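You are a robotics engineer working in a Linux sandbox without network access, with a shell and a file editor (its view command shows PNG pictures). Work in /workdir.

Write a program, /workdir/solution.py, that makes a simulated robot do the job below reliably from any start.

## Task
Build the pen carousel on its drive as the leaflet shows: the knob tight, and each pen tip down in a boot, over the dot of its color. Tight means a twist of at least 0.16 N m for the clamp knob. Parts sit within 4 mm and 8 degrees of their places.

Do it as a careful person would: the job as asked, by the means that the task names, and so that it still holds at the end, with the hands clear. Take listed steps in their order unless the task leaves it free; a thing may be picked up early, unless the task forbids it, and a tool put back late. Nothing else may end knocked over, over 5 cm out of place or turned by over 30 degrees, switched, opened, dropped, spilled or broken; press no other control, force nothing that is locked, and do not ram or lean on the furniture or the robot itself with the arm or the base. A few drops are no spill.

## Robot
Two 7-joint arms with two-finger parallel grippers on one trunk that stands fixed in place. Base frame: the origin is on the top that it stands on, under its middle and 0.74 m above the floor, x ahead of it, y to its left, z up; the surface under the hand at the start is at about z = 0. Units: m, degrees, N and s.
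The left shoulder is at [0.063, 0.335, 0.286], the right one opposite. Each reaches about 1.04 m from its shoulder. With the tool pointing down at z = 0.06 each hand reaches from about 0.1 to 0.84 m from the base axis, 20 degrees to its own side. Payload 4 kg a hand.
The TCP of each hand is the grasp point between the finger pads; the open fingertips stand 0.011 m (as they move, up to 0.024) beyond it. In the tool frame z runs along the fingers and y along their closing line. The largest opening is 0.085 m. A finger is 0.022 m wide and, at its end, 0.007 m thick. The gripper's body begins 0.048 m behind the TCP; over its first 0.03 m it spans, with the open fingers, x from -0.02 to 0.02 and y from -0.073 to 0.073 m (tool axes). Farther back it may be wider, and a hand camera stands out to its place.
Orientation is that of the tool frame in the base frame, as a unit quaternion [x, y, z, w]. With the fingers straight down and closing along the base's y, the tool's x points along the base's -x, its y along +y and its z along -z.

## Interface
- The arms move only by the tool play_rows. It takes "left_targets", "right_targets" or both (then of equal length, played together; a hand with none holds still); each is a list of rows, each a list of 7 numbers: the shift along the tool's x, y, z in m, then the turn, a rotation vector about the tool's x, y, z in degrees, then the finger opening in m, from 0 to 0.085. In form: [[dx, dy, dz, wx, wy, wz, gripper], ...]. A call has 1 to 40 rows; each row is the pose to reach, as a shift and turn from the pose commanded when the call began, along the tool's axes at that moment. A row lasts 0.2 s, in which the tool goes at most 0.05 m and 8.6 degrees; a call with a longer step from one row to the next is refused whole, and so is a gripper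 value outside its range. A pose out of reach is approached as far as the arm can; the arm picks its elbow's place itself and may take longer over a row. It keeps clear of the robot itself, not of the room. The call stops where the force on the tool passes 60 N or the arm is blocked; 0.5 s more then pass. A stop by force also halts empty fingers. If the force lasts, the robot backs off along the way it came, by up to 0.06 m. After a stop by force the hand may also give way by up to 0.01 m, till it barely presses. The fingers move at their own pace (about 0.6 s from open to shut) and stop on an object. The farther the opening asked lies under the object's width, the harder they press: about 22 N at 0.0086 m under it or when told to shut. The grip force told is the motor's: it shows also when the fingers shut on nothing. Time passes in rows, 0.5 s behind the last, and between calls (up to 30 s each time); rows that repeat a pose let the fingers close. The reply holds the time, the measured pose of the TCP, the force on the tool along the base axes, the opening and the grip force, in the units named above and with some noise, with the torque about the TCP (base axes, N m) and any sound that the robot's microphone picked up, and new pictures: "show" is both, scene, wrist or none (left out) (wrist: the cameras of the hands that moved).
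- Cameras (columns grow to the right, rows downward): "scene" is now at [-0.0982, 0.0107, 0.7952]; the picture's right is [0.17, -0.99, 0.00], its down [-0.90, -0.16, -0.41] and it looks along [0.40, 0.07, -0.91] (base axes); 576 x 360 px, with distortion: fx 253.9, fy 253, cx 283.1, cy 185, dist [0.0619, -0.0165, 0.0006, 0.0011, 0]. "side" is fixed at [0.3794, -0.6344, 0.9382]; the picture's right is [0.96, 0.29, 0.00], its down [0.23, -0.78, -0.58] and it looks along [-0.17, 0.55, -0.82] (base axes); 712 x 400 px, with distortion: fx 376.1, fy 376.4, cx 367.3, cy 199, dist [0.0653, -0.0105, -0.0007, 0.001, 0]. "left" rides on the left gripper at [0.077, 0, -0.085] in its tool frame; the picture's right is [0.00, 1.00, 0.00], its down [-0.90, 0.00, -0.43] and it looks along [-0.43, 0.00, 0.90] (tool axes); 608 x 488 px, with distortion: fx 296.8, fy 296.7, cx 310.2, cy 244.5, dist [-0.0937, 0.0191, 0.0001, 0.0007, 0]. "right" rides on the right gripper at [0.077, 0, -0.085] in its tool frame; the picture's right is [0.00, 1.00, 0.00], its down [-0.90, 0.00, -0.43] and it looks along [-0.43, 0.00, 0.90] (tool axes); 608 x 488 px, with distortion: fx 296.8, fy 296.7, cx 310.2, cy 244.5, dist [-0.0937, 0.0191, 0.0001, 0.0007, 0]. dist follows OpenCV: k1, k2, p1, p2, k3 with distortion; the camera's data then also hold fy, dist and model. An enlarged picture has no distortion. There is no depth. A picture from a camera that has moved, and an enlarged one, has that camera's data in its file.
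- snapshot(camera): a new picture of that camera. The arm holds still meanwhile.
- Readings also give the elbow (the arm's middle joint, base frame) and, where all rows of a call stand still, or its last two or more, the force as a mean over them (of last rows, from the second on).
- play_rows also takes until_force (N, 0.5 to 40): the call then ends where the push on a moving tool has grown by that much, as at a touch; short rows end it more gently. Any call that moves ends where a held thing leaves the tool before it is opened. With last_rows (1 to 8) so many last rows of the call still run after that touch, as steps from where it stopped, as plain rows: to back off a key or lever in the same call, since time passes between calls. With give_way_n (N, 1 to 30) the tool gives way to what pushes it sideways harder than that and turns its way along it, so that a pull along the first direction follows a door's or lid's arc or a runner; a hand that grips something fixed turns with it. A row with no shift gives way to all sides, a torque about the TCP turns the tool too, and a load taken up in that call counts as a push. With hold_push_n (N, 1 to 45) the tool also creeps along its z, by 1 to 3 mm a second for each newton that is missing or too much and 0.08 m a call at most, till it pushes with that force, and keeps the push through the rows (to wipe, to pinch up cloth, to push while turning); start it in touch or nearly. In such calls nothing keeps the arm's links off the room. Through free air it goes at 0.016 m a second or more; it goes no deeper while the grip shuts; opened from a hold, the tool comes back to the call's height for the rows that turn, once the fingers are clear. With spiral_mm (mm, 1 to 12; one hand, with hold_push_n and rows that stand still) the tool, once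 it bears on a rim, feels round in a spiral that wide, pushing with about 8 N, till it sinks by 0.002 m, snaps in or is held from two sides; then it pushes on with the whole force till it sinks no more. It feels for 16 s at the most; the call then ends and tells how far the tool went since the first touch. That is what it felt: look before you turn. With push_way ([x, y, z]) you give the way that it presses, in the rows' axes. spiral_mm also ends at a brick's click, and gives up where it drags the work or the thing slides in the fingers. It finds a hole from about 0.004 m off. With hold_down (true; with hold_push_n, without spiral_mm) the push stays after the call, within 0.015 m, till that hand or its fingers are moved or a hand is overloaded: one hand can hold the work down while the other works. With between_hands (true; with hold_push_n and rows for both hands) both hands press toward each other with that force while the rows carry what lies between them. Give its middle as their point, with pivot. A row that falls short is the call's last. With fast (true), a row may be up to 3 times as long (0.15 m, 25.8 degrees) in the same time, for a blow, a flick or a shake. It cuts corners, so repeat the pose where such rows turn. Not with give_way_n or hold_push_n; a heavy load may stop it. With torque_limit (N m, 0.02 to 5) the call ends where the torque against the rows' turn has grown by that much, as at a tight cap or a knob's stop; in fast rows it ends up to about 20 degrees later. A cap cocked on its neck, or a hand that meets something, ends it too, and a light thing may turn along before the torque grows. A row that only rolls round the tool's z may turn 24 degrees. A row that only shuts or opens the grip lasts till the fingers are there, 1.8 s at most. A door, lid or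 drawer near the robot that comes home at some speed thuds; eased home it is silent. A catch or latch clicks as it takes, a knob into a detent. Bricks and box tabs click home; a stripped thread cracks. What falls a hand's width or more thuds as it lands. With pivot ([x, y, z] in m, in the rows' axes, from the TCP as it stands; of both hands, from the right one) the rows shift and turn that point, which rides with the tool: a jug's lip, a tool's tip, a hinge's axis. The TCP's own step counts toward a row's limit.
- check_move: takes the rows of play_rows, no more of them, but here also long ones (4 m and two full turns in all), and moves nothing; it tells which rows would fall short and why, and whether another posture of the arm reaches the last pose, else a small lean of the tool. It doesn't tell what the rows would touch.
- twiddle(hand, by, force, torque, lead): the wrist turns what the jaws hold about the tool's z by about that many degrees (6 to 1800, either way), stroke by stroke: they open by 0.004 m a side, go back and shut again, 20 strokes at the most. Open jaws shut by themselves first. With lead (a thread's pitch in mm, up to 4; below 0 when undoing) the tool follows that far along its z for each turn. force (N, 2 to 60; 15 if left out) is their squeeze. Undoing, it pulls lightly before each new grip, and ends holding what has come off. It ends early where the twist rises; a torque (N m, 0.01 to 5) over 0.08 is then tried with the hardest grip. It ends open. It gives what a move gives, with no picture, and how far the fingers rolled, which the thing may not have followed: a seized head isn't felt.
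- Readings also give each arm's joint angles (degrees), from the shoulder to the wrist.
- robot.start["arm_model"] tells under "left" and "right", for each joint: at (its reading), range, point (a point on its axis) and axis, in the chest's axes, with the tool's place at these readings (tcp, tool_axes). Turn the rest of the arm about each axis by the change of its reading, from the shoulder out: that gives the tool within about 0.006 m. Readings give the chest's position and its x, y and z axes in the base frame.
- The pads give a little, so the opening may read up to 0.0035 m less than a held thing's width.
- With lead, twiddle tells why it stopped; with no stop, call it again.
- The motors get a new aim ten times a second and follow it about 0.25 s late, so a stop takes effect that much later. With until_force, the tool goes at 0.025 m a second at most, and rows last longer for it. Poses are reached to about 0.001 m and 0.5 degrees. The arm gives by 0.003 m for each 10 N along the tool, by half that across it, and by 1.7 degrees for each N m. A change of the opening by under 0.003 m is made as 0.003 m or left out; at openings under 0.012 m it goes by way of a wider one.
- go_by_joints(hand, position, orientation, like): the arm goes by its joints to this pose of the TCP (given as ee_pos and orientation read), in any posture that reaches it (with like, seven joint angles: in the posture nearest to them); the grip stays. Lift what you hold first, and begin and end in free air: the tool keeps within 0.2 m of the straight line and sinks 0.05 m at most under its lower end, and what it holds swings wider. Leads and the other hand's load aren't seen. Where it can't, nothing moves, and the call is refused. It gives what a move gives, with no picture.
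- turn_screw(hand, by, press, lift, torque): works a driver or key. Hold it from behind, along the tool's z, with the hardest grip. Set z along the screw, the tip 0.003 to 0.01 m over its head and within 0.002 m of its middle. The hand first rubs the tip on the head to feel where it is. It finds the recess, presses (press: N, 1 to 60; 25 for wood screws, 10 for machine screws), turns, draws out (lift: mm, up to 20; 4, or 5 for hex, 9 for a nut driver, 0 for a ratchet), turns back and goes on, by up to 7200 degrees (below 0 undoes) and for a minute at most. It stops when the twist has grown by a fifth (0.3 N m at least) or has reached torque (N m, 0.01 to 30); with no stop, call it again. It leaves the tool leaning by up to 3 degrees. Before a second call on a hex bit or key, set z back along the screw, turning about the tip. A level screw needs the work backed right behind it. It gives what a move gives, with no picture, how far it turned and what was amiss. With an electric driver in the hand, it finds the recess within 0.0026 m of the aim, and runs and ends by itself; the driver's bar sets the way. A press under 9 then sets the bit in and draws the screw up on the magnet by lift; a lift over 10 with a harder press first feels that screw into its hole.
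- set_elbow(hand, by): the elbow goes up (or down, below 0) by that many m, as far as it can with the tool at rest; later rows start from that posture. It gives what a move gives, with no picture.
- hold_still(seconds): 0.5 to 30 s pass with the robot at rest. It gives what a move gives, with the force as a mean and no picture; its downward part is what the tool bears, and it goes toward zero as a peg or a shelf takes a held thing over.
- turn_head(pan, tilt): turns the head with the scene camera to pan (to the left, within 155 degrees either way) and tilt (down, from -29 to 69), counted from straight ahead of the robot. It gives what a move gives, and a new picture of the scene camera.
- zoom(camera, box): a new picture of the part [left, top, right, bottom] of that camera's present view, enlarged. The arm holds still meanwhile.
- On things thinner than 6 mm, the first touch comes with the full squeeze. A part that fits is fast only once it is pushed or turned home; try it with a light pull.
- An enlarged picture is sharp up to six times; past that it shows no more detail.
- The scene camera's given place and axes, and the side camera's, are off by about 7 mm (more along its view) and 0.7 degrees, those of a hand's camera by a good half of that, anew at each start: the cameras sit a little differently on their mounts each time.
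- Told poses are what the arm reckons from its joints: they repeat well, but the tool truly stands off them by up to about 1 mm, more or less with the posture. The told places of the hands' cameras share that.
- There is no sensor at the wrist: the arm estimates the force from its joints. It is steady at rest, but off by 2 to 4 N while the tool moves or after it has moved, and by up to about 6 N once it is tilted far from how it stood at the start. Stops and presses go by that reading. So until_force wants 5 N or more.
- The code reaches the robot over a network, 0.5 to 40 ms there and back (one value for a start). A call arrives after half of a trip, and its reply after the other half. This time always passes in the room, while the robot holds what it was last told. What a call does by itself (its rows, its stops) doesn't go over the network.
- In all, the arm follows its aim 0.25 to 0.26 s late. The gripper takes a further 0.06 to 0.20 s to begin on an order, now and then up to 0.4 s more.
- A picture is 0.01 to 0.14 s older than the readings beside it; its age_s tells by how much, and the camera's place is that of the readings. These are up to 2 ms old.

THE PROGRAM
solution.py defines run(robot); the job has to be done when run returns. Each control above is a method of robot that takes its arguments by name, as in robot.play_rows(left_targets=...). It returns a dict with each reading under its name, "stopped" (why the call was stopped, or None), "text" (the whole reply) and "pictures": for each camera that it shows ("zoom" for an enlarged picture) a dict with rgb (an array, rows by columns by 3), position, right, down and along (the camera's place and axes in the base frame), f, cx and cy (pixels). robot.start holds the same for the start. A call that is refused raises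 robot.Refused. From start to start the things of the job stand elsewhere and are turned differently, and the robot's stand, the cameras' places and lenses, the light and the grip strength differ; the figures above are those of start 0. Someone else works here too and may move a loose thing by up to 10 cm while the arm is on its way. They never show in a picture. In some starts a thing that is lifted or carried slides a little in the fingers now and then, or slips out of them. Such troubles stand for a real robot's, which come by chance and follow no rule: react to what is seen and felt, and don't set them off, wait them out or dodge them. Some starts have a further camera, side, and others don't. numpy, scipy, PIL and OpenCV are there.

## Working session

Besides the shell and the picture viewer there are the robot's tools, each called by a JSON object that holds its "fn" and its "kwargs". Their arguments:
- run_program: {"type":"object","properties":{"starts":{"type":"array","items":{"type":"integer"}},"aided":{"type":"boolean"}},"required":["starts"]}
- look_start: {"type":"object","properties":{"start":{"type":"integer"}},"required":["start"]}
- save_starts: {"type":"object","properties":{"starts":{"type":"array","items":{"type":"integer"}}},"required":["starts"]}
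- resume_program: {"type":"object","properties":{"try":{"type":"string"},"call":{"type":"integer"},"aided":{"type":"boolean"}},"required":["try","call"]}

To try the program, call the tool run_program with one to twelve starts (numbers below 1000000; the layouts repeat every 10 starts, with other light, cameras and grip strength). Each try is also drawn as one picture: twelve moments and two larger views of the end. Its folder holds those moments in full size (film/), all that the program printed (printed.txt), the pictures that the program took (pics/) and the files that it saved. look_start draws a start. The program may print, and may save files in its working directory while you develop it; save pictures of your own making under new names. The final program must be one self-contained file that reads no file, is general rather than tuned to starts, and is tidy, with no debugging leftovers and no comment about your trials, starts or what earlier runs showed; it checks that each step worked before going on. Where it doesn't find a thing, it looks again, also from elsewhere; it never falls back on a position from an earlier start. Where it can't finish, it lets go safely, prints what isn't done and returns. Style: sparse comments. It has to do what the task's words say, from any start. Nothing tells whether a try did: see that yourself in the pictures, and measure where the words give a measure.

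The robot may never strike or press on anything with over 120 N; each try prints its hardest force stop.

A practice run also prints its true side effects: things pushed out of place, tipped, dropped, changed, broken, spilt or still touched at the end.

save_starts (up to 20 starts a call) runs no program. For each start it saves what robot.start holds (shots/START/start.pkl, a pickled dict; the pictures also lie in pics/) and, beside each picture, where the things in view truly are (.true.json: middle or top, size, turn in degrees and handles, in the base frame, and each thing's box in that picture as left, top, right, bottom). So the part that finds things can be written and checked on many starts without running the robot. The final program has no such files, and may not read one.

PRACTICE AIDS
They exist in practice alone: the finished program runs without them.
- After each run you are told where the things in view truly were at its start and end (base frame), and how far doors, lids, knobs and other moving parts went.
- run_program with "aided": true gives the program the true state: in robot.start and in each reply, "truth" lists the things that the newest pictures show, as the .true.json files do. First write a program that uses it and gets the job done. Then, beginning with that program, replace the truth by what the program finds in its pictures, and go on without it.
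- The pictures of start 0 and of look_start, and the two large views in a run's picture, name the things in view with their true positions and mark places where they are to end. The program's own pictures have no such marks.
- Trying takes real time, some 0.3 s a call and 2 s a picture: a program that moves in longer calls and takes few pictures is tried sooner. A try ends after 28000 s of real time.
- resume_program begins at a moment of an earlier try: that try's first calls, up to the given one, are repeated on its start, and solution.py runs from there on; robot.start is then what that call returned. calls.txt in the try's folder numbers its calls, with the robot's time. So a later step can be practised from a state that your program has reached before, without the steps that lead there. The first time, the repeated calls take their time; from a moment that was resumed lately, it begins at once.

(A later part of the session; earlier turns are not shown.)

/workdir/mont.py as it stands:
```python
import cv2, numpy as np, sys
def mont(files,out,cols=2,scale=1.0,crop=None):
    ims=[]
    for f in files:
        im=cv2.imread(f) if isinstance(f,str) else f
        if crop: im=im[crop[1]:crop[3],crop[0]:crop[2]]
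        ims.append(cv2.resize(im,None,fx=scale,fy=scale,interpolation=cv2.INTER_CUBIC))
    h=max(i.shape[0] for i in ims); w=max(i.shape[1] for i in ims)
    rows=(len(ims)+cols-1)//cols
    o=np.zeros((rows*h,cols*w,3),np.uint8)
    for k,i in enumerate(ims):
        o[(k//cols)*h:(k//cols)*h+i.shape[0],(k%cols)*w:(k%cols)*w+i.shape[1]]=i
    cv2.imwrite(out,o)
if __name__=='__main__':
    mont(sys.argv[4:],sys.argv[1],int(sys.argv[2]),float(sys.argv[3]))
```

{"fn": "run_program", "kwargs": {"starts": [3], "aided": true}}

```text
start 3: the program ran to its end; ended at 61 s after 51 calls; force stops 0; side effects: none; picture: runs/005_start3/film.png
truly, at the start (base frame, m): carousel wheel middle [0.405, 0.199, 0.012], turned 120.0 degrees; rubber boot middle [0.205, -0.071, 0.01], turned -69.0 degrees; rubber boot middle [0.301, 0.347, 0.01], turned 62.0 degrees; rubber boot middle [0.361, 0.085, 0.01], turned -155.0 degrees; rubber boot middle [0.199, 0.152, 0.01], turned 98.0 degrees; rubber boot middle [0.177, 0.023, 0.01], turned 50.0 degrees; rubber boot middle [0.522, -0.124, 0.01], turned 162.0 degrees; rubber boot middle [0.406, 0.086, 0.01], turned 79.0 degrees; rubber boot middle [0.175, -0.034, 0.01], turned 33.0 degrees; spacer sleeve middle [0.17, -0.339, 0.009], turned -120.0 degrees; pen guide middle [0.464, -0.334, 0.01], turned 136.0 degrees; black plotter pen middle [0.475, -0.042, 0.008], turned 96.0 degrees; red plotter pen middle [0.358, -0.173, 0.008], turned -1.0 degrees; green plotter pen middle [0.322, -0.387, 0.008], turned 129.0 degrees; blue plotter pen middle [0.134, -0.126, 0.008], turned 174.0 degrees; purple plotter pen middle [0.21, -0.416, 0.008], turned 90.0 degrees
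truly, at the end (base frame, m): carousel wheel middle [0.405, 0.199, 0.012], turned 120.0 degrees; rubber boot middle [0.205, -0.071, 0.01], turned -69.0 degrees; rubber boot middle [0.301, 0.347, 0.01], turned 62.0 degrees; rubber boot middle [0.361, 0.085, 0.01], turned -155.0 degrees; rubber boot middle [0.199, 0.152, 0.01], turned 98.0 degrees; rubber boot middle [0.177, 0.023, 0.01], turned 50.0 degrees; rubber boot middle [0.522, -0.124, 0.01], turned 162.0 degrees; rubber boot middle [0.406, 0.086, 0.01], turned 79.0 degrees; rubber boot middle [0.175, -0.034, 0.01], turned 33.0 degrees; spacer sleeve middle [0.17, -0.339, 0.009], turned -120.0 degrees; pen guide middle [0.464, -0.334, 0.01], turned 136.0 degrees; black plotter pen middle [0.475, -0.042, 0.008], turned 96.0 degrees; red plotter pen middle [0.358, -0.173, 0.008], turned -1.0 degrees; green plotter pen middle [0.322, -0.387, 0.008], turned 129.0 degrees; blue plotter pen middle [0.134, -0.126, 0.008], turned 174.0 degrees; purple plotter pen middle [0.21, -0.416, 0.008], turned 90.0 degrees
33.6] el [ 0.2271 -0.137   0.6208] F [-1.9, -0.7, -2.5] w 0.0852 0.1 ["right joints allow a turn about the tool's z of: [70.0, -350.0]"]
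right rows 5 dt 2.4 p [0.4801 0.0983 0.1071] err mm [ -5.6 -20.5  26. ] deg [ 8.47 -1.22  0.38] q [  53.6   78.3   20.6   10.    -4.8  116.7 -145.8] el [ 0.31   -0.0019  0.369 ] F [0.3, -0.5, -0.3] w 0.0852 0.1 ['right hand out of reach, approached as far as the arm can: row 4 (row 4: joint 6 at its end (1 is at the shoulder); short by 0.004 m and 1.0 degrees)', "right joints allow a turn about the tool's z of: [30.0, -320.0]"]
right rows 7 dt 2.4 p [ 0.4625 -0.0104  0.1756] err mm [-0.2  0.9  0.3] deg [-0.06 -0.15 -0.33] q [  29.6   27.1    0.5  101.   -23.7   41.3 -113. ] el [ 0.2291 -0.2399  0.66  ] F [-1.3, 1.2, -1.0] w 0.0852 0.1 ["right joints allow a turn about the tool's z of: [90.0, -360.0]"]
right rows 1 dt 0.8 p [ 0.4626 -0.0116  0.2   ] err mm [ 0.1 -1.2  0. ] deg [-0.16  0.01 -0.  ] q [  30.2   25.1    1.5   98.9  -22.5   45.3 -114.8] el [ 0.217  -0.2449  0.6669] F [-0.6, 1.4, -2.7] w 0.0852 0.0 ["right joints allow a turn about the tool's z of: [80.0, -360.0]"]
right rows 11 dt 2.8 p [0.1768 0.0234 0.2   ] err mm [-0.2  0.4  0. ] deg [-0.13 -0.09  0.19] q [ 59.2  16.9 -15.7 108.8   5.6  55.2 -97.3] el [ 0.126  -0.2291  0.6891] F [-1.0, 1.1, -2.5] w 0.0852 0.0 ["right joints allow a turn about the tool's z of: [90.0, -340.0]"]
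right rows 5 dt 2.5 p [0.0917 0.0541 0.0793] err mm [-0.5  0.3  0.2] deg [ 0.37 -0.12 -0.03] q [  97.5   45.7  -15.8  101.5   41.8   68.6 -159.3] el [ 0.026  -0.0319  0.581 ] F [1.3, 0.1, -3.3] w 0.0852 0.1 ["right joints allow a turn about the tool's z of: [0.0, -120.0]"]
right rows 4 dt 1.4 p [0.092  0.0541 0.2007] err mm [0.3 0.  0.7] deg [0.13 0.34 0.14] q [  95.9   33.2  -17.7   96.2   36.1   82.1 -148. ] el [ 0.0419 -0.1022  0.6391] F [1.0, 1.0, -1.8] w 0.0852 0.1 ["right joints allow a turn about the tool's z of: [30.0, -220.0]"]
right rows 11 dt 2.8 p [ 0.2905 -0.2711  0.2023] err mm [ 0.5 -1.1  2.3] deg [-0.26 -0.22 -0.14] q [  38.4   -2.1   23.3  130.3    1.5   51.5 -116.1] el [ 0.053  -0.3428  0.7059] F [-1.2, 0.4, -2.2] w 0.0852 0.1 ["right joints allow a turn about the tool's z of: [60.0, -290.0]"]
right rows 5 dt 1.6 p [ 0.3051 -0.1808  0.1081] err mm [-0.6  0.4 -1. ] deg [-0.33  0.07  0.15] q [  62.7   39.    18.4  108.7    9.8   65.5 -151.5] el [ 0.187  -0.0961  0.6121] F [-0.4, -2.7, 0.5] w 0.0852 0.1 ["right joints allow a turn about the tool's z of: [110.0, -360.0]"]
```

```bash
cd /workdir; cut -c1-215 runs/005_start3/printed.txt | head -24; ls runs/005_start3; python3 -c "
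import pickle,cv2
from mont import mont
L=pickle.load(open('runs/005_start3/log.pkl','rb'))
print([l[0] for l in L])
mont([l[4]['rgb'][:,:,::-1] for l in L[:10]],'v/a.png',4,0.6)
mont([l[4]['rgb'][:,:,::-1] for l in L[10:]],'v/b.png',3,0.85)
print([t['name'] for t in L[-3][5]] if L[-3][5] else None)
"
```

```text
[ -1.1  14.  -27.8  96.6   6.9  71.1 151.8] [0.1591 0.338  0.6949]
left rows 12 dt 3.0 p [0.3805 0.2503 0.3506] err mm [0.5 0.3 0.6] deg [0. 0. 0.] q [ -1.1   3.2 -15.7  95.4   0.9  81.6  75.3] el [0.0811 0.3359 0.706 ] F [-0.5, 0.9, -1.1] w 0.0852 0.1 ["left joints allow a turn ab
left rows 12 dt 2.9 p [0.3496 0.3303 0.3994] err mm [-0.4  0.3 -0.6] deg [ 0.11 -0.34 -0.11] q [-8.6 -3.4 -7.7 92.8 -0.3 90.3  0.9] el [0.0341 0.3312 0.7062] F [-1.6, 0.5, 0.1] w 0.0852 0.2 ["left joints allow a tur
right rows 6 dt 7.6 p [ 0.3456 -0.0489  0.1883] err mm [-0.7  0.5  0.2] deg [-0.19  0.17 -0.02] q [ 29.3  21.9 -20.2 104.6   8.9  55.3  96.8] el [ 0.1981 -0.259   0.6771] F [-0.4, -0.5, 0.1] w 0.0852 0.0 ["right joi
right rows 7 dt 1.9 p [ 0.3339 -0.0591  0.1877] err mm [ 0.6 -0.6 -0.4] deg [ 0.09 -0.07 -0.02] q [ 36.8  18.9  -9.9 108.    3.9  53.3  51.4] el [ 0.1713 -0.253   0.684 ] F [-1.4, 0.1, -2.2] w 0.0852 0.1 ["right joi
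right rows 7 dt 1.9 p [ 0.316  -0.0535  0.1879] err mm [-0.7 -0.2 -0.2] deg [ 0.11  0.04 -0.08] q [ 49.1  17.4   2.7 109.8  -1.2  52.8  -0.8] el [ 0.1469 -0.2379  0.687 ] F [0.2, -0.1, -1.7] w 0.0852 0.1 ["right joi
right rows 4 dt 1.4 p [ 0.3383 -0.0318  0.315 ] err mm [0.2 0.1 0.5] deg [0.11 0.04 0.18] q [48.4 13.8  2.2 89.  -0.7 77.  -1.1] el [ 0.1309 -0.258   0.694 ] F [-1.4, 0.3, -2.8] w 0.0852 0.1 ["right joints allow a t
right rows 5 dt 1.7 p [ 0.2685 -0.1027  0.1848] err mm [ 0.6 -0.6 -0.2] deg [-0.03 -0.14 -0.09] q [ 47.4  -3.3  -1.6 143.3   6.7  15.1 -10.2] el [ 0.0471 -0.3519  0.706 ] F [0.3, 0.1, -3.0] w 0.0852 0.0 ["right join
right rows 9 dt 2.4 p [ 0.3128 -0.0323  0.188 ] err mm [ 0.4  1.3 -0.1] deg [-0.15 -0.21 -0.04] q [ 48.7  19.1  -1.3 107.2   0.8  53.8 -70.3] el [ 0.1551 -0.2302  0.6841] F [-0.4, -0.1, -1.1] w 0.0852 0.1 ["right jo
right rows 8 dt 2.2 p [ 0.3267 -0.022   0.1882] err mm [-0.  -0.5  0.1] deg [ 0.05  0.41 -0.02] q [  57.4   21.1   11.8  104.3   -5.5   55.4 -123.3] el [ 0.147  -0.2039  0.6779] F [-0.5, 0.7, -3.2] w 0.0852 0.0 ["ri
right rows 6 dt 1.7 p [0.3732 0.0361 0.1854] err mm [-0.7  0.   0.4] deg [-0.13 -0.4   0.05] q [  61.7   48.8   22.2   61.5   -9.1   96.3 -162.1] el [ 0.2159 -0.0529  0.561 ] F [-0.3, -2.4, -1.4] w 0.0852 0.0 ["righ
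right rows 6 dt 1.8 p [ 0.3062 -0.0815  0.2014] err mm [-0.1 -0.4 -0.3] deg [0.5  0.06 0.16] q [  70.1    1.9   33.3  131.5  -19.    29.5 -141.6] el [ 0.0719 -0.316   0.7058] F [-0.3, 0.1, -3.8] w 0.0852 0.1 ["right
['stopped', 'text', 'taken', 'truth', 'pictures']
right rows 4 dt 2.0 p [ 0.3169 -0.1143  0.2104] err mm [-0.  -0.1  0.1] deg [-0.12  0.15 -0.16] q [ 44.4   3.6  36.4 137.2 -56.5  43.4 -64.7] el [ 0.0862 -0.314   0.706 ] F [-0.8, 0.5, -2.9] w 0.0852 0.1 ["right joi
right rows 9 dt 2.7 p [0.3456 0.0463 0.1416] err mm [ 0.4 -0.1 -0.6] deg [-0.41 -0.32  0.24] q [  76.6   60.    40.9   58.9  -14.2  100.1 -142.1] el [0.152  0.025  0.4929] F [0.7, -1.0, -2.2] w 0.0852 0.0 ["right jo
right rows 2 dt 0.7 p [0.3449 0.0463 0.1509] err mm [ -0.7   0.  -49.1] deg [ 0.2   0.27 -0.17] q [  75.8   58.7   38.9   58.6  -12.8  100.8 -142.8] el [0.1561 0.0189 0.501 ] F [-0.3, -0.5, -2.3] w 0.0852 0.0 ['righ
right rows 11 dt 2.7 p [ 0.4636 -0.3346  0.2004] err mm [-0.4 -0.6  0.4] deg [0.25 0.06 0.1 ] q [ 29.3  22.5  41.4 104.8 -17.5  59.2 -80.9] el [ 0.2069 -0.2551  0.6728] F [-1.3, -0.8, -2.5] w 0.0852 0.1 ["right join
right rows 5 dt 1.5 p [ 0.4806 -0.2453  0.0784] err mm [ 0.9 -0.1 -0.7] deg [-0.86 -0.09  0.05] q [  57.3   57.5   47.3   90.3   -6.6   64.6 -115.8] el [ 0.2588 -0.033   0.508 ] F [0.7, -1.8, -1.0] w 0.0852 0.0 ["ri
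right rows 8 dt 2.2 p [ 0.4564 -0.3752  0.1728] err mm [-0.3  0.1 -0.5] deg [ 0.44 -0.11  0.1 ] q [ -0.9  25.4  29.1 108.2 -36.3  61.9 -50.5] el [ 0.243  -0.3388  0.664 ] F [0.3, 0.6, -2.9] w 0.0852 0.1 ["right join
right rows 1 dt 0.7 p [ 0.456  -0.3758  0.2004] err mm [-0.4 -0.6  0.4] deg [ 0.    0.03 -0.16] q [  0.   22.9  30.1 105.8 -33.9  65.6 -53.8] el [ 0.227  -0.336   0.6721] F [-0.6, -1.4, -2.6] w 0.0852 0.0 ["right jo
right rows 6 dt 1.7 p [ 0.4359 -0.1445  0.2   ] err mm [0.9 0.5 0. ] deg [-0.07  0.09 -0.3 ] q [  46.5   22.6   28.   101.5  -12.1   59.  -114.3] el [ 0.1778 -0.2151  0.6729] F [-0.1, 0.0, -1.6] w 0.0852 0.1 ["right
right rows 5 dt 1.5 p [ 0.4507 -0.0566  0.0774] err mm [ 0.  -0.4  0.3] deg [0.01 0.07 0.22] q [  60.7   61.6   30.3   65.5   -2.6   86.1 -137.1] el [ 0.247  -0.0089  0.4829] F [-0.9, -1.2, -1.3] w 0.0852 0.0 ["righ
right rows 8 dt 2.3 p [ 0.4272 -0.187   0.1706] err mm [-0.5 -0.7 -0.7] deg [ 0.2   0.04 -0.12] q [ 12.4  18.    8.  117.8 -32.7  43.8 -81.2] el [ 0.1889 -0.307   0.6861] F [1.6, -0.2, -2.0] w 0.0852 0.1 ["right joi
right rows 1 dt 0.7 p [ 0.4275 -0.1868  0.2011] err mm [0.3 0.2 1.1] deg [0. 0. 0.] q [ 13.5  14.9   9.2 115.  -29.6  48.9 -85.4] el [ 0.1671 -0.3099  0.692 ] F [-1.4, 1.0, -1.7] w 0.0852 0.0 ["right joints allow a 
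calls.txt
film
film.png
log.pkl
pics
printed.txt
solution.py
['drive', 'drive', 'drive', 'drive', 'drive', 'drive', 'drive', 'drive', 'drive', '', 'spindle', 'spindle', 'guide', 'guide', 'ypen', 'ypen', 'knob', 'knob', 'boot', 'rack']
['carousel wheel', 'rubber boot', 'rubber boot', 'rubber boot', 'rubber boot', 'rubber boot', 'rubber boot', 'rubber boot', 'rubber boot', 'spacer sleeve', 'pen guide', 'black plotter pen', 'red plotter pen', 'green plotter pen', 'blue plotter pen', 'purple plotter pen']
```

View /workdir/v/a.png

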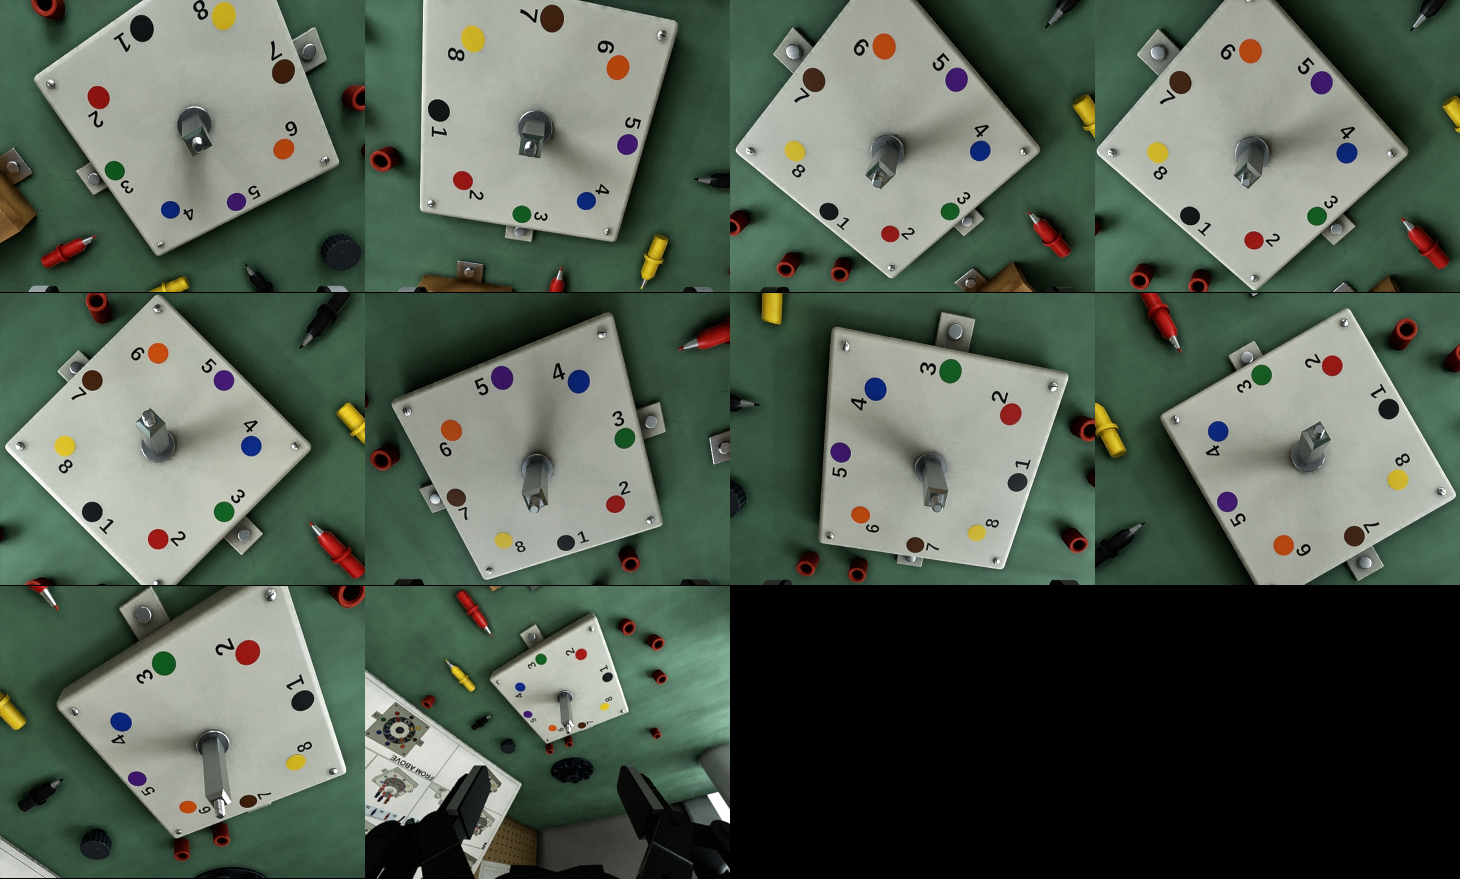

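View /workdir/v/b.png

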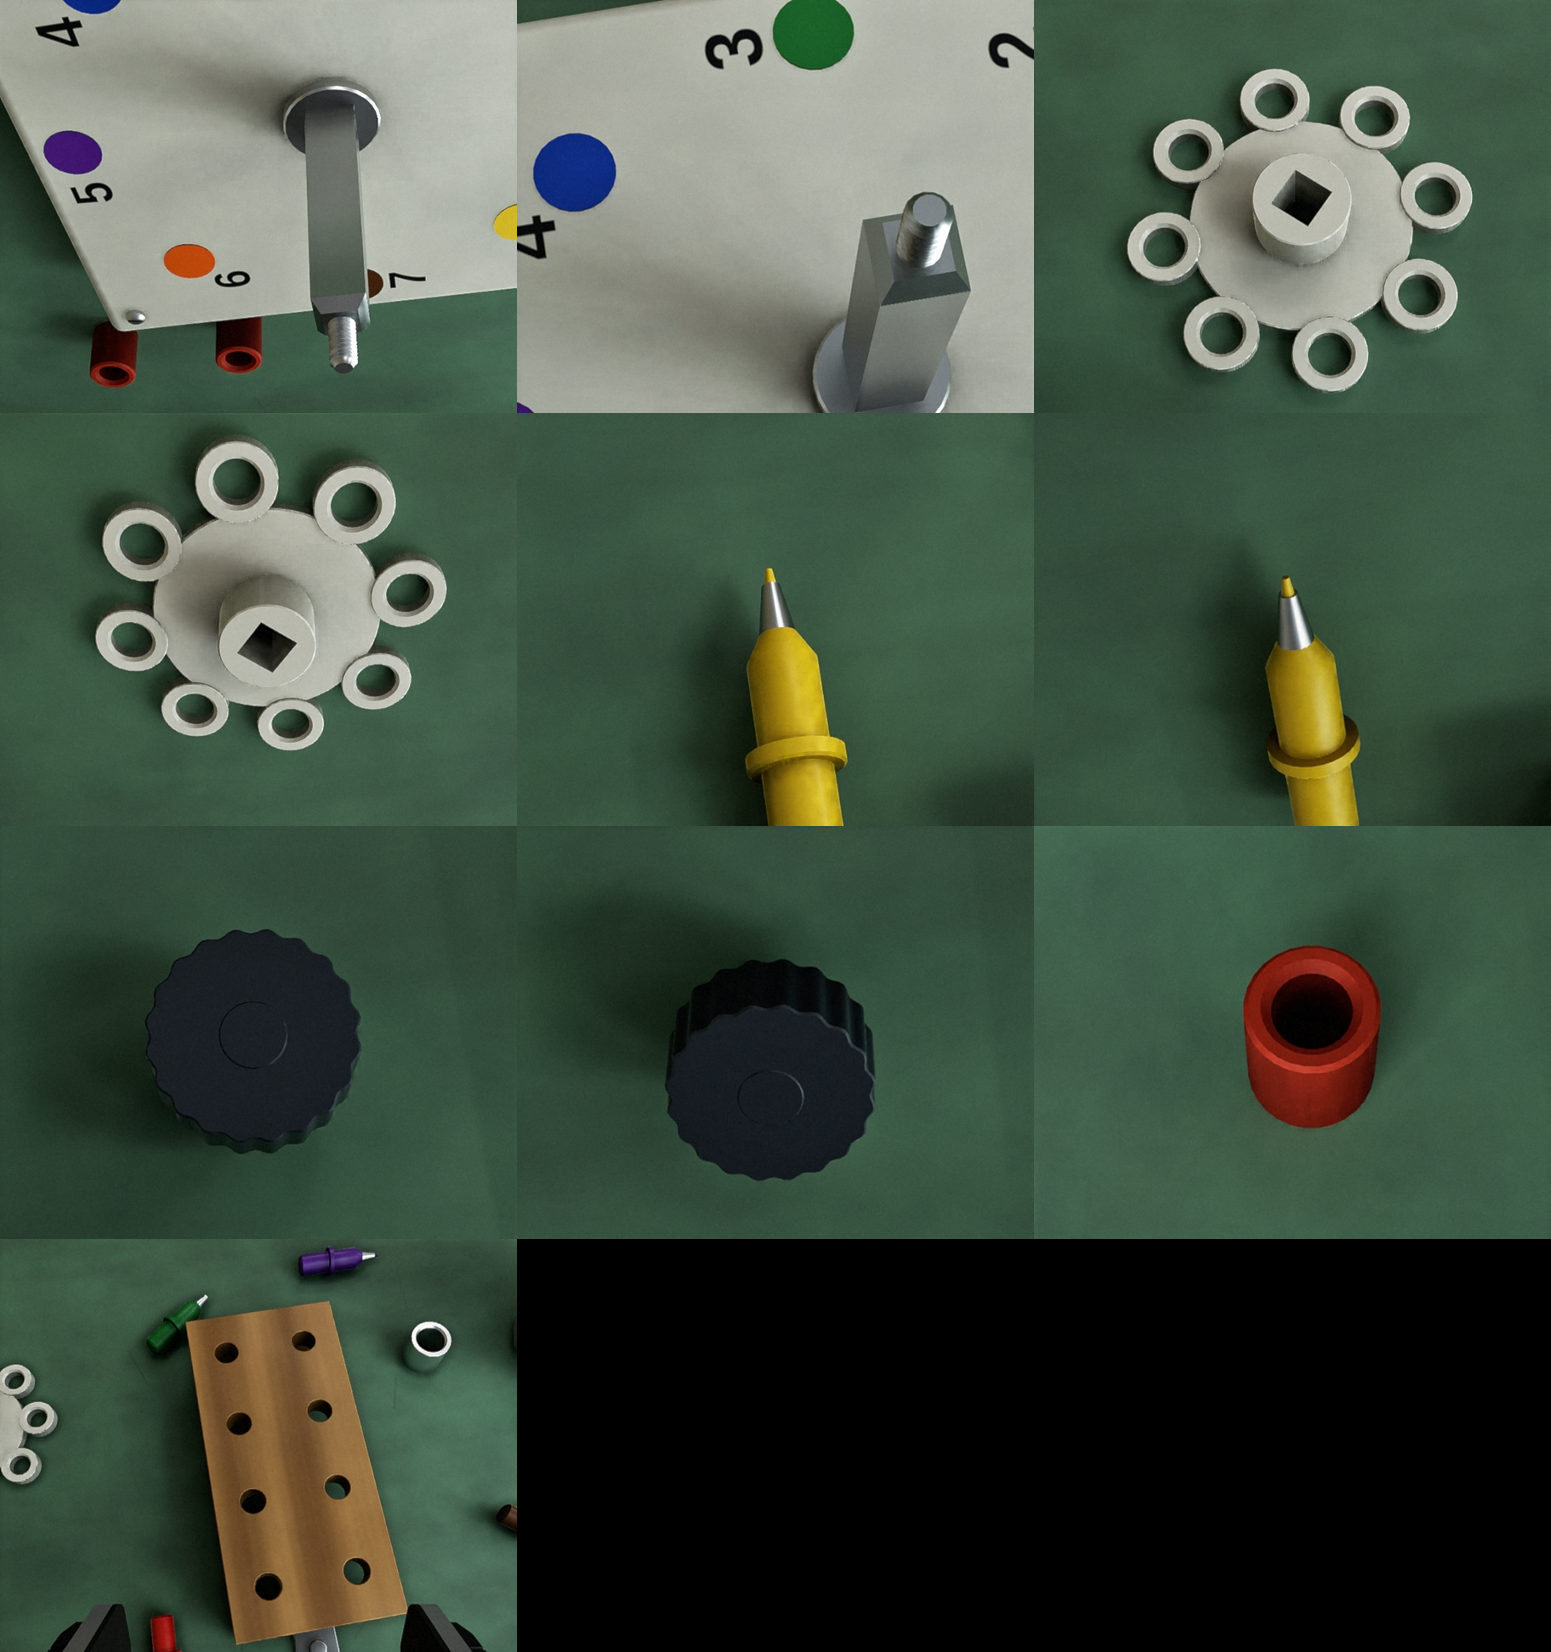

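```bash
cd /workdir && cat > cal1.py <<'E'
import pickle,cv2,numpy as np
from scipy.spatial.transform import Rotation as Rot
from scipy.optimize import least_squares
np.set_printoptions(precision=4,suppress=True,linewidth=200)
def cam(pic,d=np.zeros(6)):
    R=np.array([pic['right'],pic['down'],pic['along']]).T
    u,_,vt=np.linalg.svd(R); R=u@vt
    return np.array(pic['position'])+R@d[:3], R@Rot.from_rotvec(d[3:6]).as_matrix()
def proj(pic,P,d=np.zeros(6),fs=1):
    c,R=cam(pic,d); v=(np.atleast_2d(P)-c)@R
    return v[:,:2]/v[:,2:]*pic['f']*fs+[pic['cx'],pic['cy']]
def ray(pic,uv,z,d=np.zeros(6)):
    c,R=cam(pic,d); uv=np.atleast_2d(uv).astype(float)
    v=np.c_[(uv-[pic['cx'],pic['cy']])/pic['f'],np.ones(len(uv))]@R.T
    return c+v*((z-c[2])/v[:,2:])
def dots(pic):
    im=cv2.GaussianBlur(pic['rgb'].astype(np.float32),(0,0),0.8)
    mn=im.min(2); t=0.6*np.percentile(mn,80)
    m=(mn>t).astype(np.uint8)
    cs,h=cv2.findContours(m,cv2.RETR_CCOMP,cv2.CHAIN_APPROX_NONE)
    out=[]
    for c,hh in zip(cs,h[0]):
        if hh[3]<0 or len(c)<30: continue
        e=cv2.fitEllipse(c); a=cv2.contourArea(c)
        if abs(a/(np.pi*e[1][0]*e[1][1]/4)-1)<0.03:
            P=ray(pic,c[:,0],0.03); r=np.linalg.norm(P-P.mean(0),axis=1)
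            if 0.005<r.mean()<0.009 and r.std()<0.0005: out.append((e[0],P.mean(0),r.mean()))
    return out
if __name__=='__main__':
    L=pickle.load(open('runs/005_start3/log.pkl','rb'))
    obs=[]
    for l in L[:9]+L[10:12]:
        D=dots(l[4]); 
        for uv,P,r in D:
            k=int(round(np.degrees(np.arctan2(P[1]+0.045,P[0]-0.333))/45))%8
            obs.append((l[4],np.array(uv),k))
        print(len(D),np.mean([d[2] for d in D]))
    def res(x,free):
        a=x[3]+np.arange(8)*np.pi/4
        P=np.c_[x[0]+x[4]*np.cos(a),x[1]+x[4]*np.sin(a),np.full(8,x[2])]
        return np.concatenate([proj(p,P[k],x[5:11],1+x[11]*free)[0]-uv for p,uv,k in obs]+[[x[11]*1e-3]])
    for free in (0,1):
        r=least_squares(res,[0.333,-0.045,0.03,0,0.065]+[0]*7,args=(free,),x_scale=0.01)
        print(r.x, np.degrees(r.x[[3,8,9,10]]), r.fun.std())
        e=r.fun[:-1].reshape(-1,2); 
        for l in L[:12]:
            i=[j for j,o in enumerate(obs) if o[0] is l[4]]
            if i: print('  ',e[i].mean(0),e[i].std(0),l[4]['f'],l[4]['age_s'])
        if not free: np.save('cal5.npy',r.x)
E
python3 cal1.py
```

```text
8 0.0076493402771638415
8 0.00763127555446284
8 0.007632393212658876
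8 0.007637327370463584
8 0.007606114319497261
8 0.007575361223947065
8 0.007619683231284756
8 0.007612371734416082
8 0.007735731413077321
2 0.007799052902227354
1 0.007614283418690019
[ 0.3172 -0.028   0.0305  0.0339  0.0654  0.0005 -0.0035  0.0007 -0.0092  0.0062 -0.031   0.    ] [ 1.944  -0.5254  0.357  -1.7744] 18.893664517412788
   [  8.5929 -16.1806] [32.4722 43.865 ] 565.0 0.025
   [-3.9398 10.4259] [3.0008 4.0003] 560.6 0.048
   [1.0657 6.1509] [2.6007 3.4736] 560.6 0.047
   [ 1.0315 -1.0877] [2.5123 2.8278] 875.0 0.038
   [0.7802 0.1166] [1.9929 1.4994] 611.0 0.045
   [ 1.6053 -1.1935] [1.9411 2.1426] 562.7 0.049
   [-4.7258 -4.0581] [1.8149 1.7228] 562.7 0.037
   [13.5173 11.3212] [40.6692 31.197 ] 611.0 0.037
   [-8.6632  1.8624] [2.7973 2.9197] 607.8 0.033
   [-4.4675 -2.3126] [0.2305 1.7162] 1294.6 0.026
   [-20.557  -19.6048] [0. 0.] 1555.4 0.028
[ 0.3172 -0.028   0.0306  0.0335  0.0651  0.0006 -0.0031 -0.0005 -0.0067  0.0058 -0.0306  0.0105] [ 1.9195 -0.3844  0.3308 -1.7515] 18.893011215470416
   [  8.6052 -16.094 ] [32.5327 43.8608] 565.0 0.025
   [-3.9561 10.4571] [3.0304 4.1381] 560.6 0.048
   [1.0314 6.1671] [2.5909 3.5144] 560.6 0.047
   [ 1.02   -1.0277] [2.3148 2.6767] 875.0 0.038
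   [ 0.7263 -0.0139] [1.9293 1.4889] 611.0 0.045
   [ 1.5853 -1.1404] [1.8893 2.0978] 562.7 0.049
   [-4.7184 -4.0001] [1.7908 1.6887] 562.7 0.037
   [13.6179 11.2253] [40.6564 31.1981] 611.0 0.037
   [-8.6238  1.9778] [2.8377 2.9335] 607.8 0.033
   [-4.6159 -2.7768] [0.2481 1.6135] 1294.6 0.026
   [-20.4362 -19.5902] [0. 0.] 1555.4 0.028
```

```bash
cd /workdir && sed -i 's/P\[1\]+0.045,P\[0\]-0.333/P[1]+0.028,P[0]-0.317/' cal1.py && python3 cal1.py | tail -24
```

```text
[ 0.3167 -0.0248  0.0264 -0.0013  0.0669 -0.0012  0.0017  0.0048  0.0134 -0.0015  0.0006  0.    ] [-0.0755  0.7652 -0.088   0.0372] 0.3988199827055659
   [0.0762 0.0148] [0.2722 0.1328] 565.0 0.025
   [-0.1872  0.2562] [0.3083 0.1256] 560.6 0.048
   [-0.4369 -0.0165] [0.1599 0.107 ] 560.6 0.047
   [-0.0557 -0.2099] [0.1722 0.0939] 875.0 0.038
   [-0.2104 -0.2194] [0.1045 0.0894] 611.0 0.045
   [ 0.7463 -0.0623] [0.0832 0.3196] 562.7 0.049
   [ 0.2258 -0.3148] [0.1386 0.2222] 562.7 0.037
   [0.1593 0.7848] [0.1097 0.096 ] 611.0 0.037
   [0.3628 0.3451] [0.2547 0.1958] 607.8 0.033
   [-0.7091 -0.3442] [0.0912 0.2646] 1294.6 0.026
   [-0.7308 -1.1031] [0. 0.] 1555.4 0.028
[ 0.3167 -0.0247  0.0264 -0.0012  0.067  -0.0012  0.0015  0.0053  0.0124 -0.0014  0.0005 -0.0044] [-0.0692  0.7084 -0.078   0.0306] 0.3938161761216003
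   [ 0.0673 -0.0145] [0.2371 0.0672] 565.0 0.025
   [-0.1848  0.2378] [0.2983 0.0846] 560.6 0.048
   [-0.4253 -0.0222] [0.1568 0.1061] 560.6 0.047
   [-0.0549 -0.2289] [0.2551 0.1324] 875.0 0.038
   [-0.1883 -0.1646] [0.1216 0.0939] 611.0 0.045
   [ 0.756  -0.0826] [0.0888 0.2972] 562.7 0.049
   [ 0.2223 -0.3403] [0.1285 0.2039] 562.7 0.037
   [0.1224 0.8194] [0.1126 0.0941] 611.0 0.037
   [0.3431 0.2964] [0.235  0.1994] 607.8 0.033
   [-0.651  -0.1417] [0.0794 0.2208] 1294.6 0.026
   [-0.7604 -1.1244] [0. 0.] 1555.4 0.028
```

```bash
cd /workdir && cat > meas.py <<'E'
from cal1 import *
from mont import mont
def rect(pic,d,o,ex,ey,w,h,ppm=8,grid=5,lab=''):
    # view on the plane o + a*ex + b*ey (mm), a in [-w,w], b in [-h,h]
    a,b=np.meshgrid(np.arange(-w*ppm,w*ppm)/ppm,-np.arange(-h*ppm,h*ppm)/ppm)
    P=np.array(o)+(a[...,None]*np.array(ex)+b[...,None]*np.array(ey))*1e-3
    uv=proj(pic,P.reshape(-1,3),d).reshape(*a.shape,2).astype(np.float32)
    im=cv2.remap(np.ascontiguousarray(pic['rgb'][:,:,::-1]),uv[...,0],uv[...,1],cv2.INTER_CUBIC)
    im=(255*(im/255.)**0.7).astype(np.uint8)
    ov=im.copy()
    for v in range(-(w//grid)*grid,w,grid):
        cv2.line(ov,((v+w)*ppm,0),((v+w)*ppm,im.shape[0]),(255,255,0) if v else (0,0,255),1)
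        if v%(2*grid)==0: cv2.putText(im,str(v),((v+w)*ppm+2,10),0,0.35,(0,255,255))
    for v in range(-(h//grid)*grid,h,grid):
        cv2.line(ov,(0,(h-v)*ppm),(im.shape[1],(h-v)*ppm),(255,255,0) if v else (0,0,255),1)
        if v%(2*grid)==0: cv2.putText(im,str(v),(0,(h-v)*ppm-2),0,0.35,(0,255,255))
    im=cv2.addWeighted(im,0.7,ov,0.3,0)
    cv2.putText(im,lab,(20,im.shape[0]-5),0,0.5,(255,255,255))
    return im
def tri(obs,d):
    A=np.zeros((3,3));b=np.zeros(3)
    for pic,uv in obs:
        c,R=cam(pic,d); v=R@np.r_[(np.array(uv)-[pic['cx'],pic['cy']])/pic['f'],1]; v/=np.linalg.norm(v)
        M=np.eye(3)-np.outer(v,v); A+=M; b+=M@c
    p=np.linalg.solve(A,b)
    return p,[np.round(proj(pic,p,d)[0]-uv,1) for pic,uv in obs]
E
cat > m1.py <<'E'
from meas import *
L=pickle.load(open('runs/005_start3/log.pkl','rb')); x=np.load('cal5.npy'); d=x[5:11]
P=[l[4] for l in L]
s=1/0.85
def m(k,u,v): return P[10+k],np.array([u*s-608*(k%3),v*s-486*(k//3)])
print('stud top',tri([m(0,344,367),m(1,929,210)],d))
print('guide hub',tri([m(2,1301,198),m(3,267,647)],d))
print('guide ring',tri([m(2,1275,96),m(3,237,481)],d))
print('guide ring',tri([m(2,1331,353),m(3,290,720)],d))
print('pen tip',tri([m(4,770,568),m(5,1285,577)],d))
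print('knob',tri([m(6,253,1035),m(7,771,1098)],d))
g=tri([m(2,1301,198),m(3,267,647)],d)[0]; k=tri([m(6,253,1035),m(7,771,1098)],d)[0]
ims=[rect(P[10],d,[x[0],x[1]-0.005,0.06],[1,0,0],[0,0,1],25,45,7,lab='z0=60'),rect(P[11],d,[x[0],x[1],0.083],[1,0,0],[0,1,0],20,20,14),rect(P[12],d,[g[0],g[1],0.005],[1,0,0],[0,1,0],55,55,5),
rect(P[12],d,[g[0],g[1],0.02],[1,0,0],[0,1,0],20,20,14),rect(P[16],d,k,[1,0,0],[0,1,0],20,20,14),rect(P[0],d,[0.358,-0.173,0.008],[1,0,0],[0,1,0],40,40,7)]
mont(ims,'v/a.png',3)
E
python3 m1.py
```

```text
stud top (array([ 0.3163, -0.0242,  0.1016]), [array([0.2, 0. ]), array([-0.4,  0. ])])
guide hub (array([ 0.464 , -0.3336,  0.0198]), [array([ 1., -0.]), array([-1., -0.])])
guide ring (array([ 0.4645, -0.3764,  0.0054]), [array([0.7, 0. ]), array([-0.8,  0. ])])
guide ring (array([ 0.4628, -0.2921,  0.0026]), [array([-0.6, -0. ]), array([0.5, 0. ])])
pen tip (array([ 0.4371, -0.155 ,  0.0086]), [array([-0.8, -0. ]), array([ 0.8, -0. ])])
knob (array([0.4735, 0.0321, 0.0237]), [array([-0.5, -0. ]), array([ 0.5, -0. ])])
```

View /workdir/v/a.png

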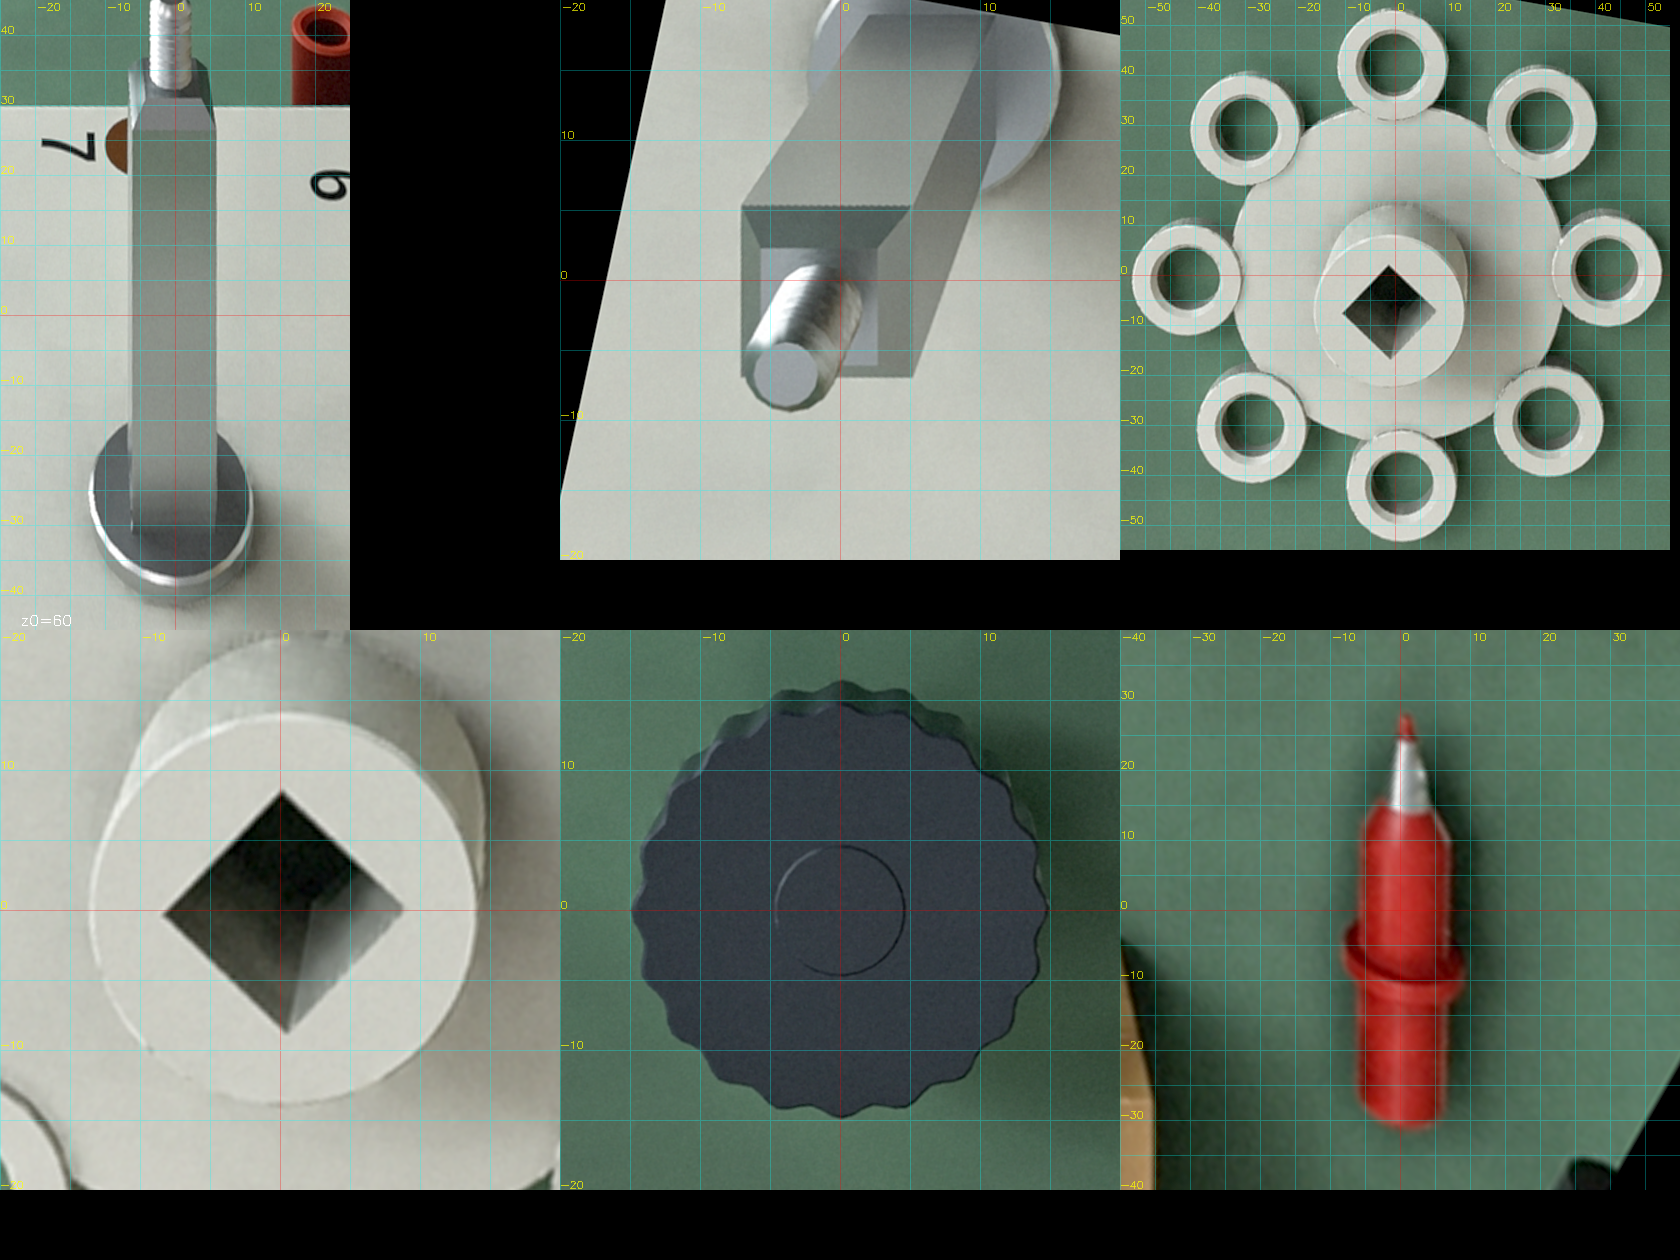

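```bash
cd /workdir
cat > k0.py <<'E'
import pickle,numpy as np,json
from scipy.spatial.transform import Rotation as Rot
np.set_printoptions(precision=4,suppress=True,linewidth=200)
for s in (0,8):
  d=pickle.load(open(f'shots/{s}/start.pkl','rb'))
  for h in ('left','right'):
    m=d['arm_model'][h]; P=np.array(m['point']);A=np.array(m['axis']);t=np.array(m['tcp']);T=np.array(m['tool_axes']).T
    for j in range(7):
        R=Rot.from_rotvec(-A[j]*np.radians(m['at'][j])).as_matrix(); p=P[j].copy()
        P[j+1:]=(P[j+1:]-p)@R.T+p; A[j+1:]=A[j+1:]@R.T; t=R@(t-p)+p; T=R@T
    if s==0: print(h);print(np.c_[P,A].round(3));print(t,T.round(2).tolist())
    else: print(P[1],t)
for s in range(10):
    T=json.load(open(f'shots/{s}/pics/000_scene.true.json'))['things']
    print(s,' '.join('%s(%d,%d)'%(t['name'][:2] if 'plotter' in t['name'] else {'carousel wheel':'W','rubber boot':'','spacer sleeve':'S','pen guide':'G'}.get(t['name'],t['name']),t['centre'][0]*1000,t['centre'][1]*1000)+('' if t['tilt'] in(0,90) else 't%d'%t['tilt']) for t in T))
E
python3 k0.py
```

```text
left
[[ 0.06   0.33  -0.128  0.     0.    -1.   ]
 [ 0.06   0.335  0.     0.     1.     0.   ]
 [ 0.06   0.342  0.21   0.    -0.     1.   ]
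 [ 0.06   0.335  0.421  0.     1.    -0.   ]
 [ 0.06   0.329  0.629  0.     0.     1.   ]
 [ 0.06   0.329  0.735  0.     1.     0.   ]
 [ 0.06   0.329  0.903  0.    -0.     1.   ]]
[0.06   0.3286 1.0447] [[-1.0, -0.0, 0.0], [0.0, -1.0, -0.0], [0.0, -0.0, 1.0]]
right
[[ 0.06  -0.33  -0.128  0.     0.     1.   ]
 [ 0.06  -0.335  0.     0.     1.     0.   ]
 [ 0.06  -0.342  0.21   0.    -0.    -1.   ]
 [ 0.06  -0.335  0.421 -0.     1.    -0.   ]
 [ 0.06  -0.329  0.629  0.    -0.    -1.   ]
 [ 0.06  -0.329  0.735 -0.     1.     0.   ]
 [ 0.06  -0.329  0.903  0.    -0.    -1.   ]]
[ 0.06   -0.3285  1.0447] [[-1.0, -0.0, -0.0], [0.0, -1.0, 0.0], [-0.0, 0.0, 1.0]]
[0.06   0.3354 0.    ] [0.0601 0.3286 1.0446]
[ 0.06   -0.3353  0.    ] [ 0.0599 -0.3287  1.0447]
0 W(402,281) (392,-106) (278,223) (204,172) (88,145) (504,-44) (363,143) (260,283) (205,334) S(408,-165) G(502,-292) bl(303,-112)t82 re(96,-148) gr(293,-89)t82 bl(215,68) pu(141,33)
1 W(416,243) (169,156) (112,211) (383,49) (209,309) (281,-126) (358,393) (244,217) (111,66) S(411,5) G(238,-403) bl(155,-94) re(319,-243) gr(12,-219) bl(401,-41) pu(289,-188)
2 W(418,95) (321,219) (466,-138) (120,231) (131,32) (362,270) (185,-185) (216,107) (210,48) S(18,-201) G(321,-263) bl(370,-159) re(405,-83) gr(176,-99) bl(387,-358) pu(342,-447)
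3 W(405,199) (205,-71) (301,347) (361,85) (199,152) (177,23) (522,-124) (406,86) (175,-34) S(170,-339) G(464,-334) bl(475,-42) re(358,-173) gr(322,-387) bl(134,-126) pu(210,-416)
4 W(352,257) (402,28) (142,118) (408,118) (183,-86) (374,-215) (338,91) (265,92) (339,139) S(496,-40) G(374,-328) bl(487,-227) re(209,-213) gr(154,-302) bl(133,-15) pu(330,-420)
5 W(341,339) (452,2) (459,90) (168,5) (386,98) (292,111) (522,-39) (435,-39) (149,223) S(199,-166) G(403,-289) bl(391,-174) re(209,-317) gr(122,-20) bl(134,-231) pu(430,-430)
6 W(72,164) (477,-162) (336,130) (455,221) (415,115) (339,-295) (252,111) (238,172) (198,-13) S(382,11) G(407,-461) bl(336,-248)t82 re(462,-91) bl(203,39) pu(479,-275) or(114,-233)
7 W(399,86) (253,246) (475,-60) (235,48) (127,39) (415,-202) (446,-22) (305,194) (439,222) S(345,-203) G(348,-295) bl(379,-68) re(135,-159) gr(124,-46) bl(18,-103) pu(184,-422)t82
8 W(392,195) (250,142) (287,295) (151,227) (92,125) (182,-47) (547,161) (395,49) (297,74) S(525,68) G(404,-296) bl(250,-436) re(161,-111) gr(421,-437) bl(514,-277) pu(97,-215)
9 W(466,274) (253,186) (433,78) (353,104) (295,300) (287,-126) (358,-177) (213,114) (201,16) S(420,157) G(452,-418) bl(212,-374) re(374,-124) gr(409,-73) bl(481,-131) pu(136,-219)
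```

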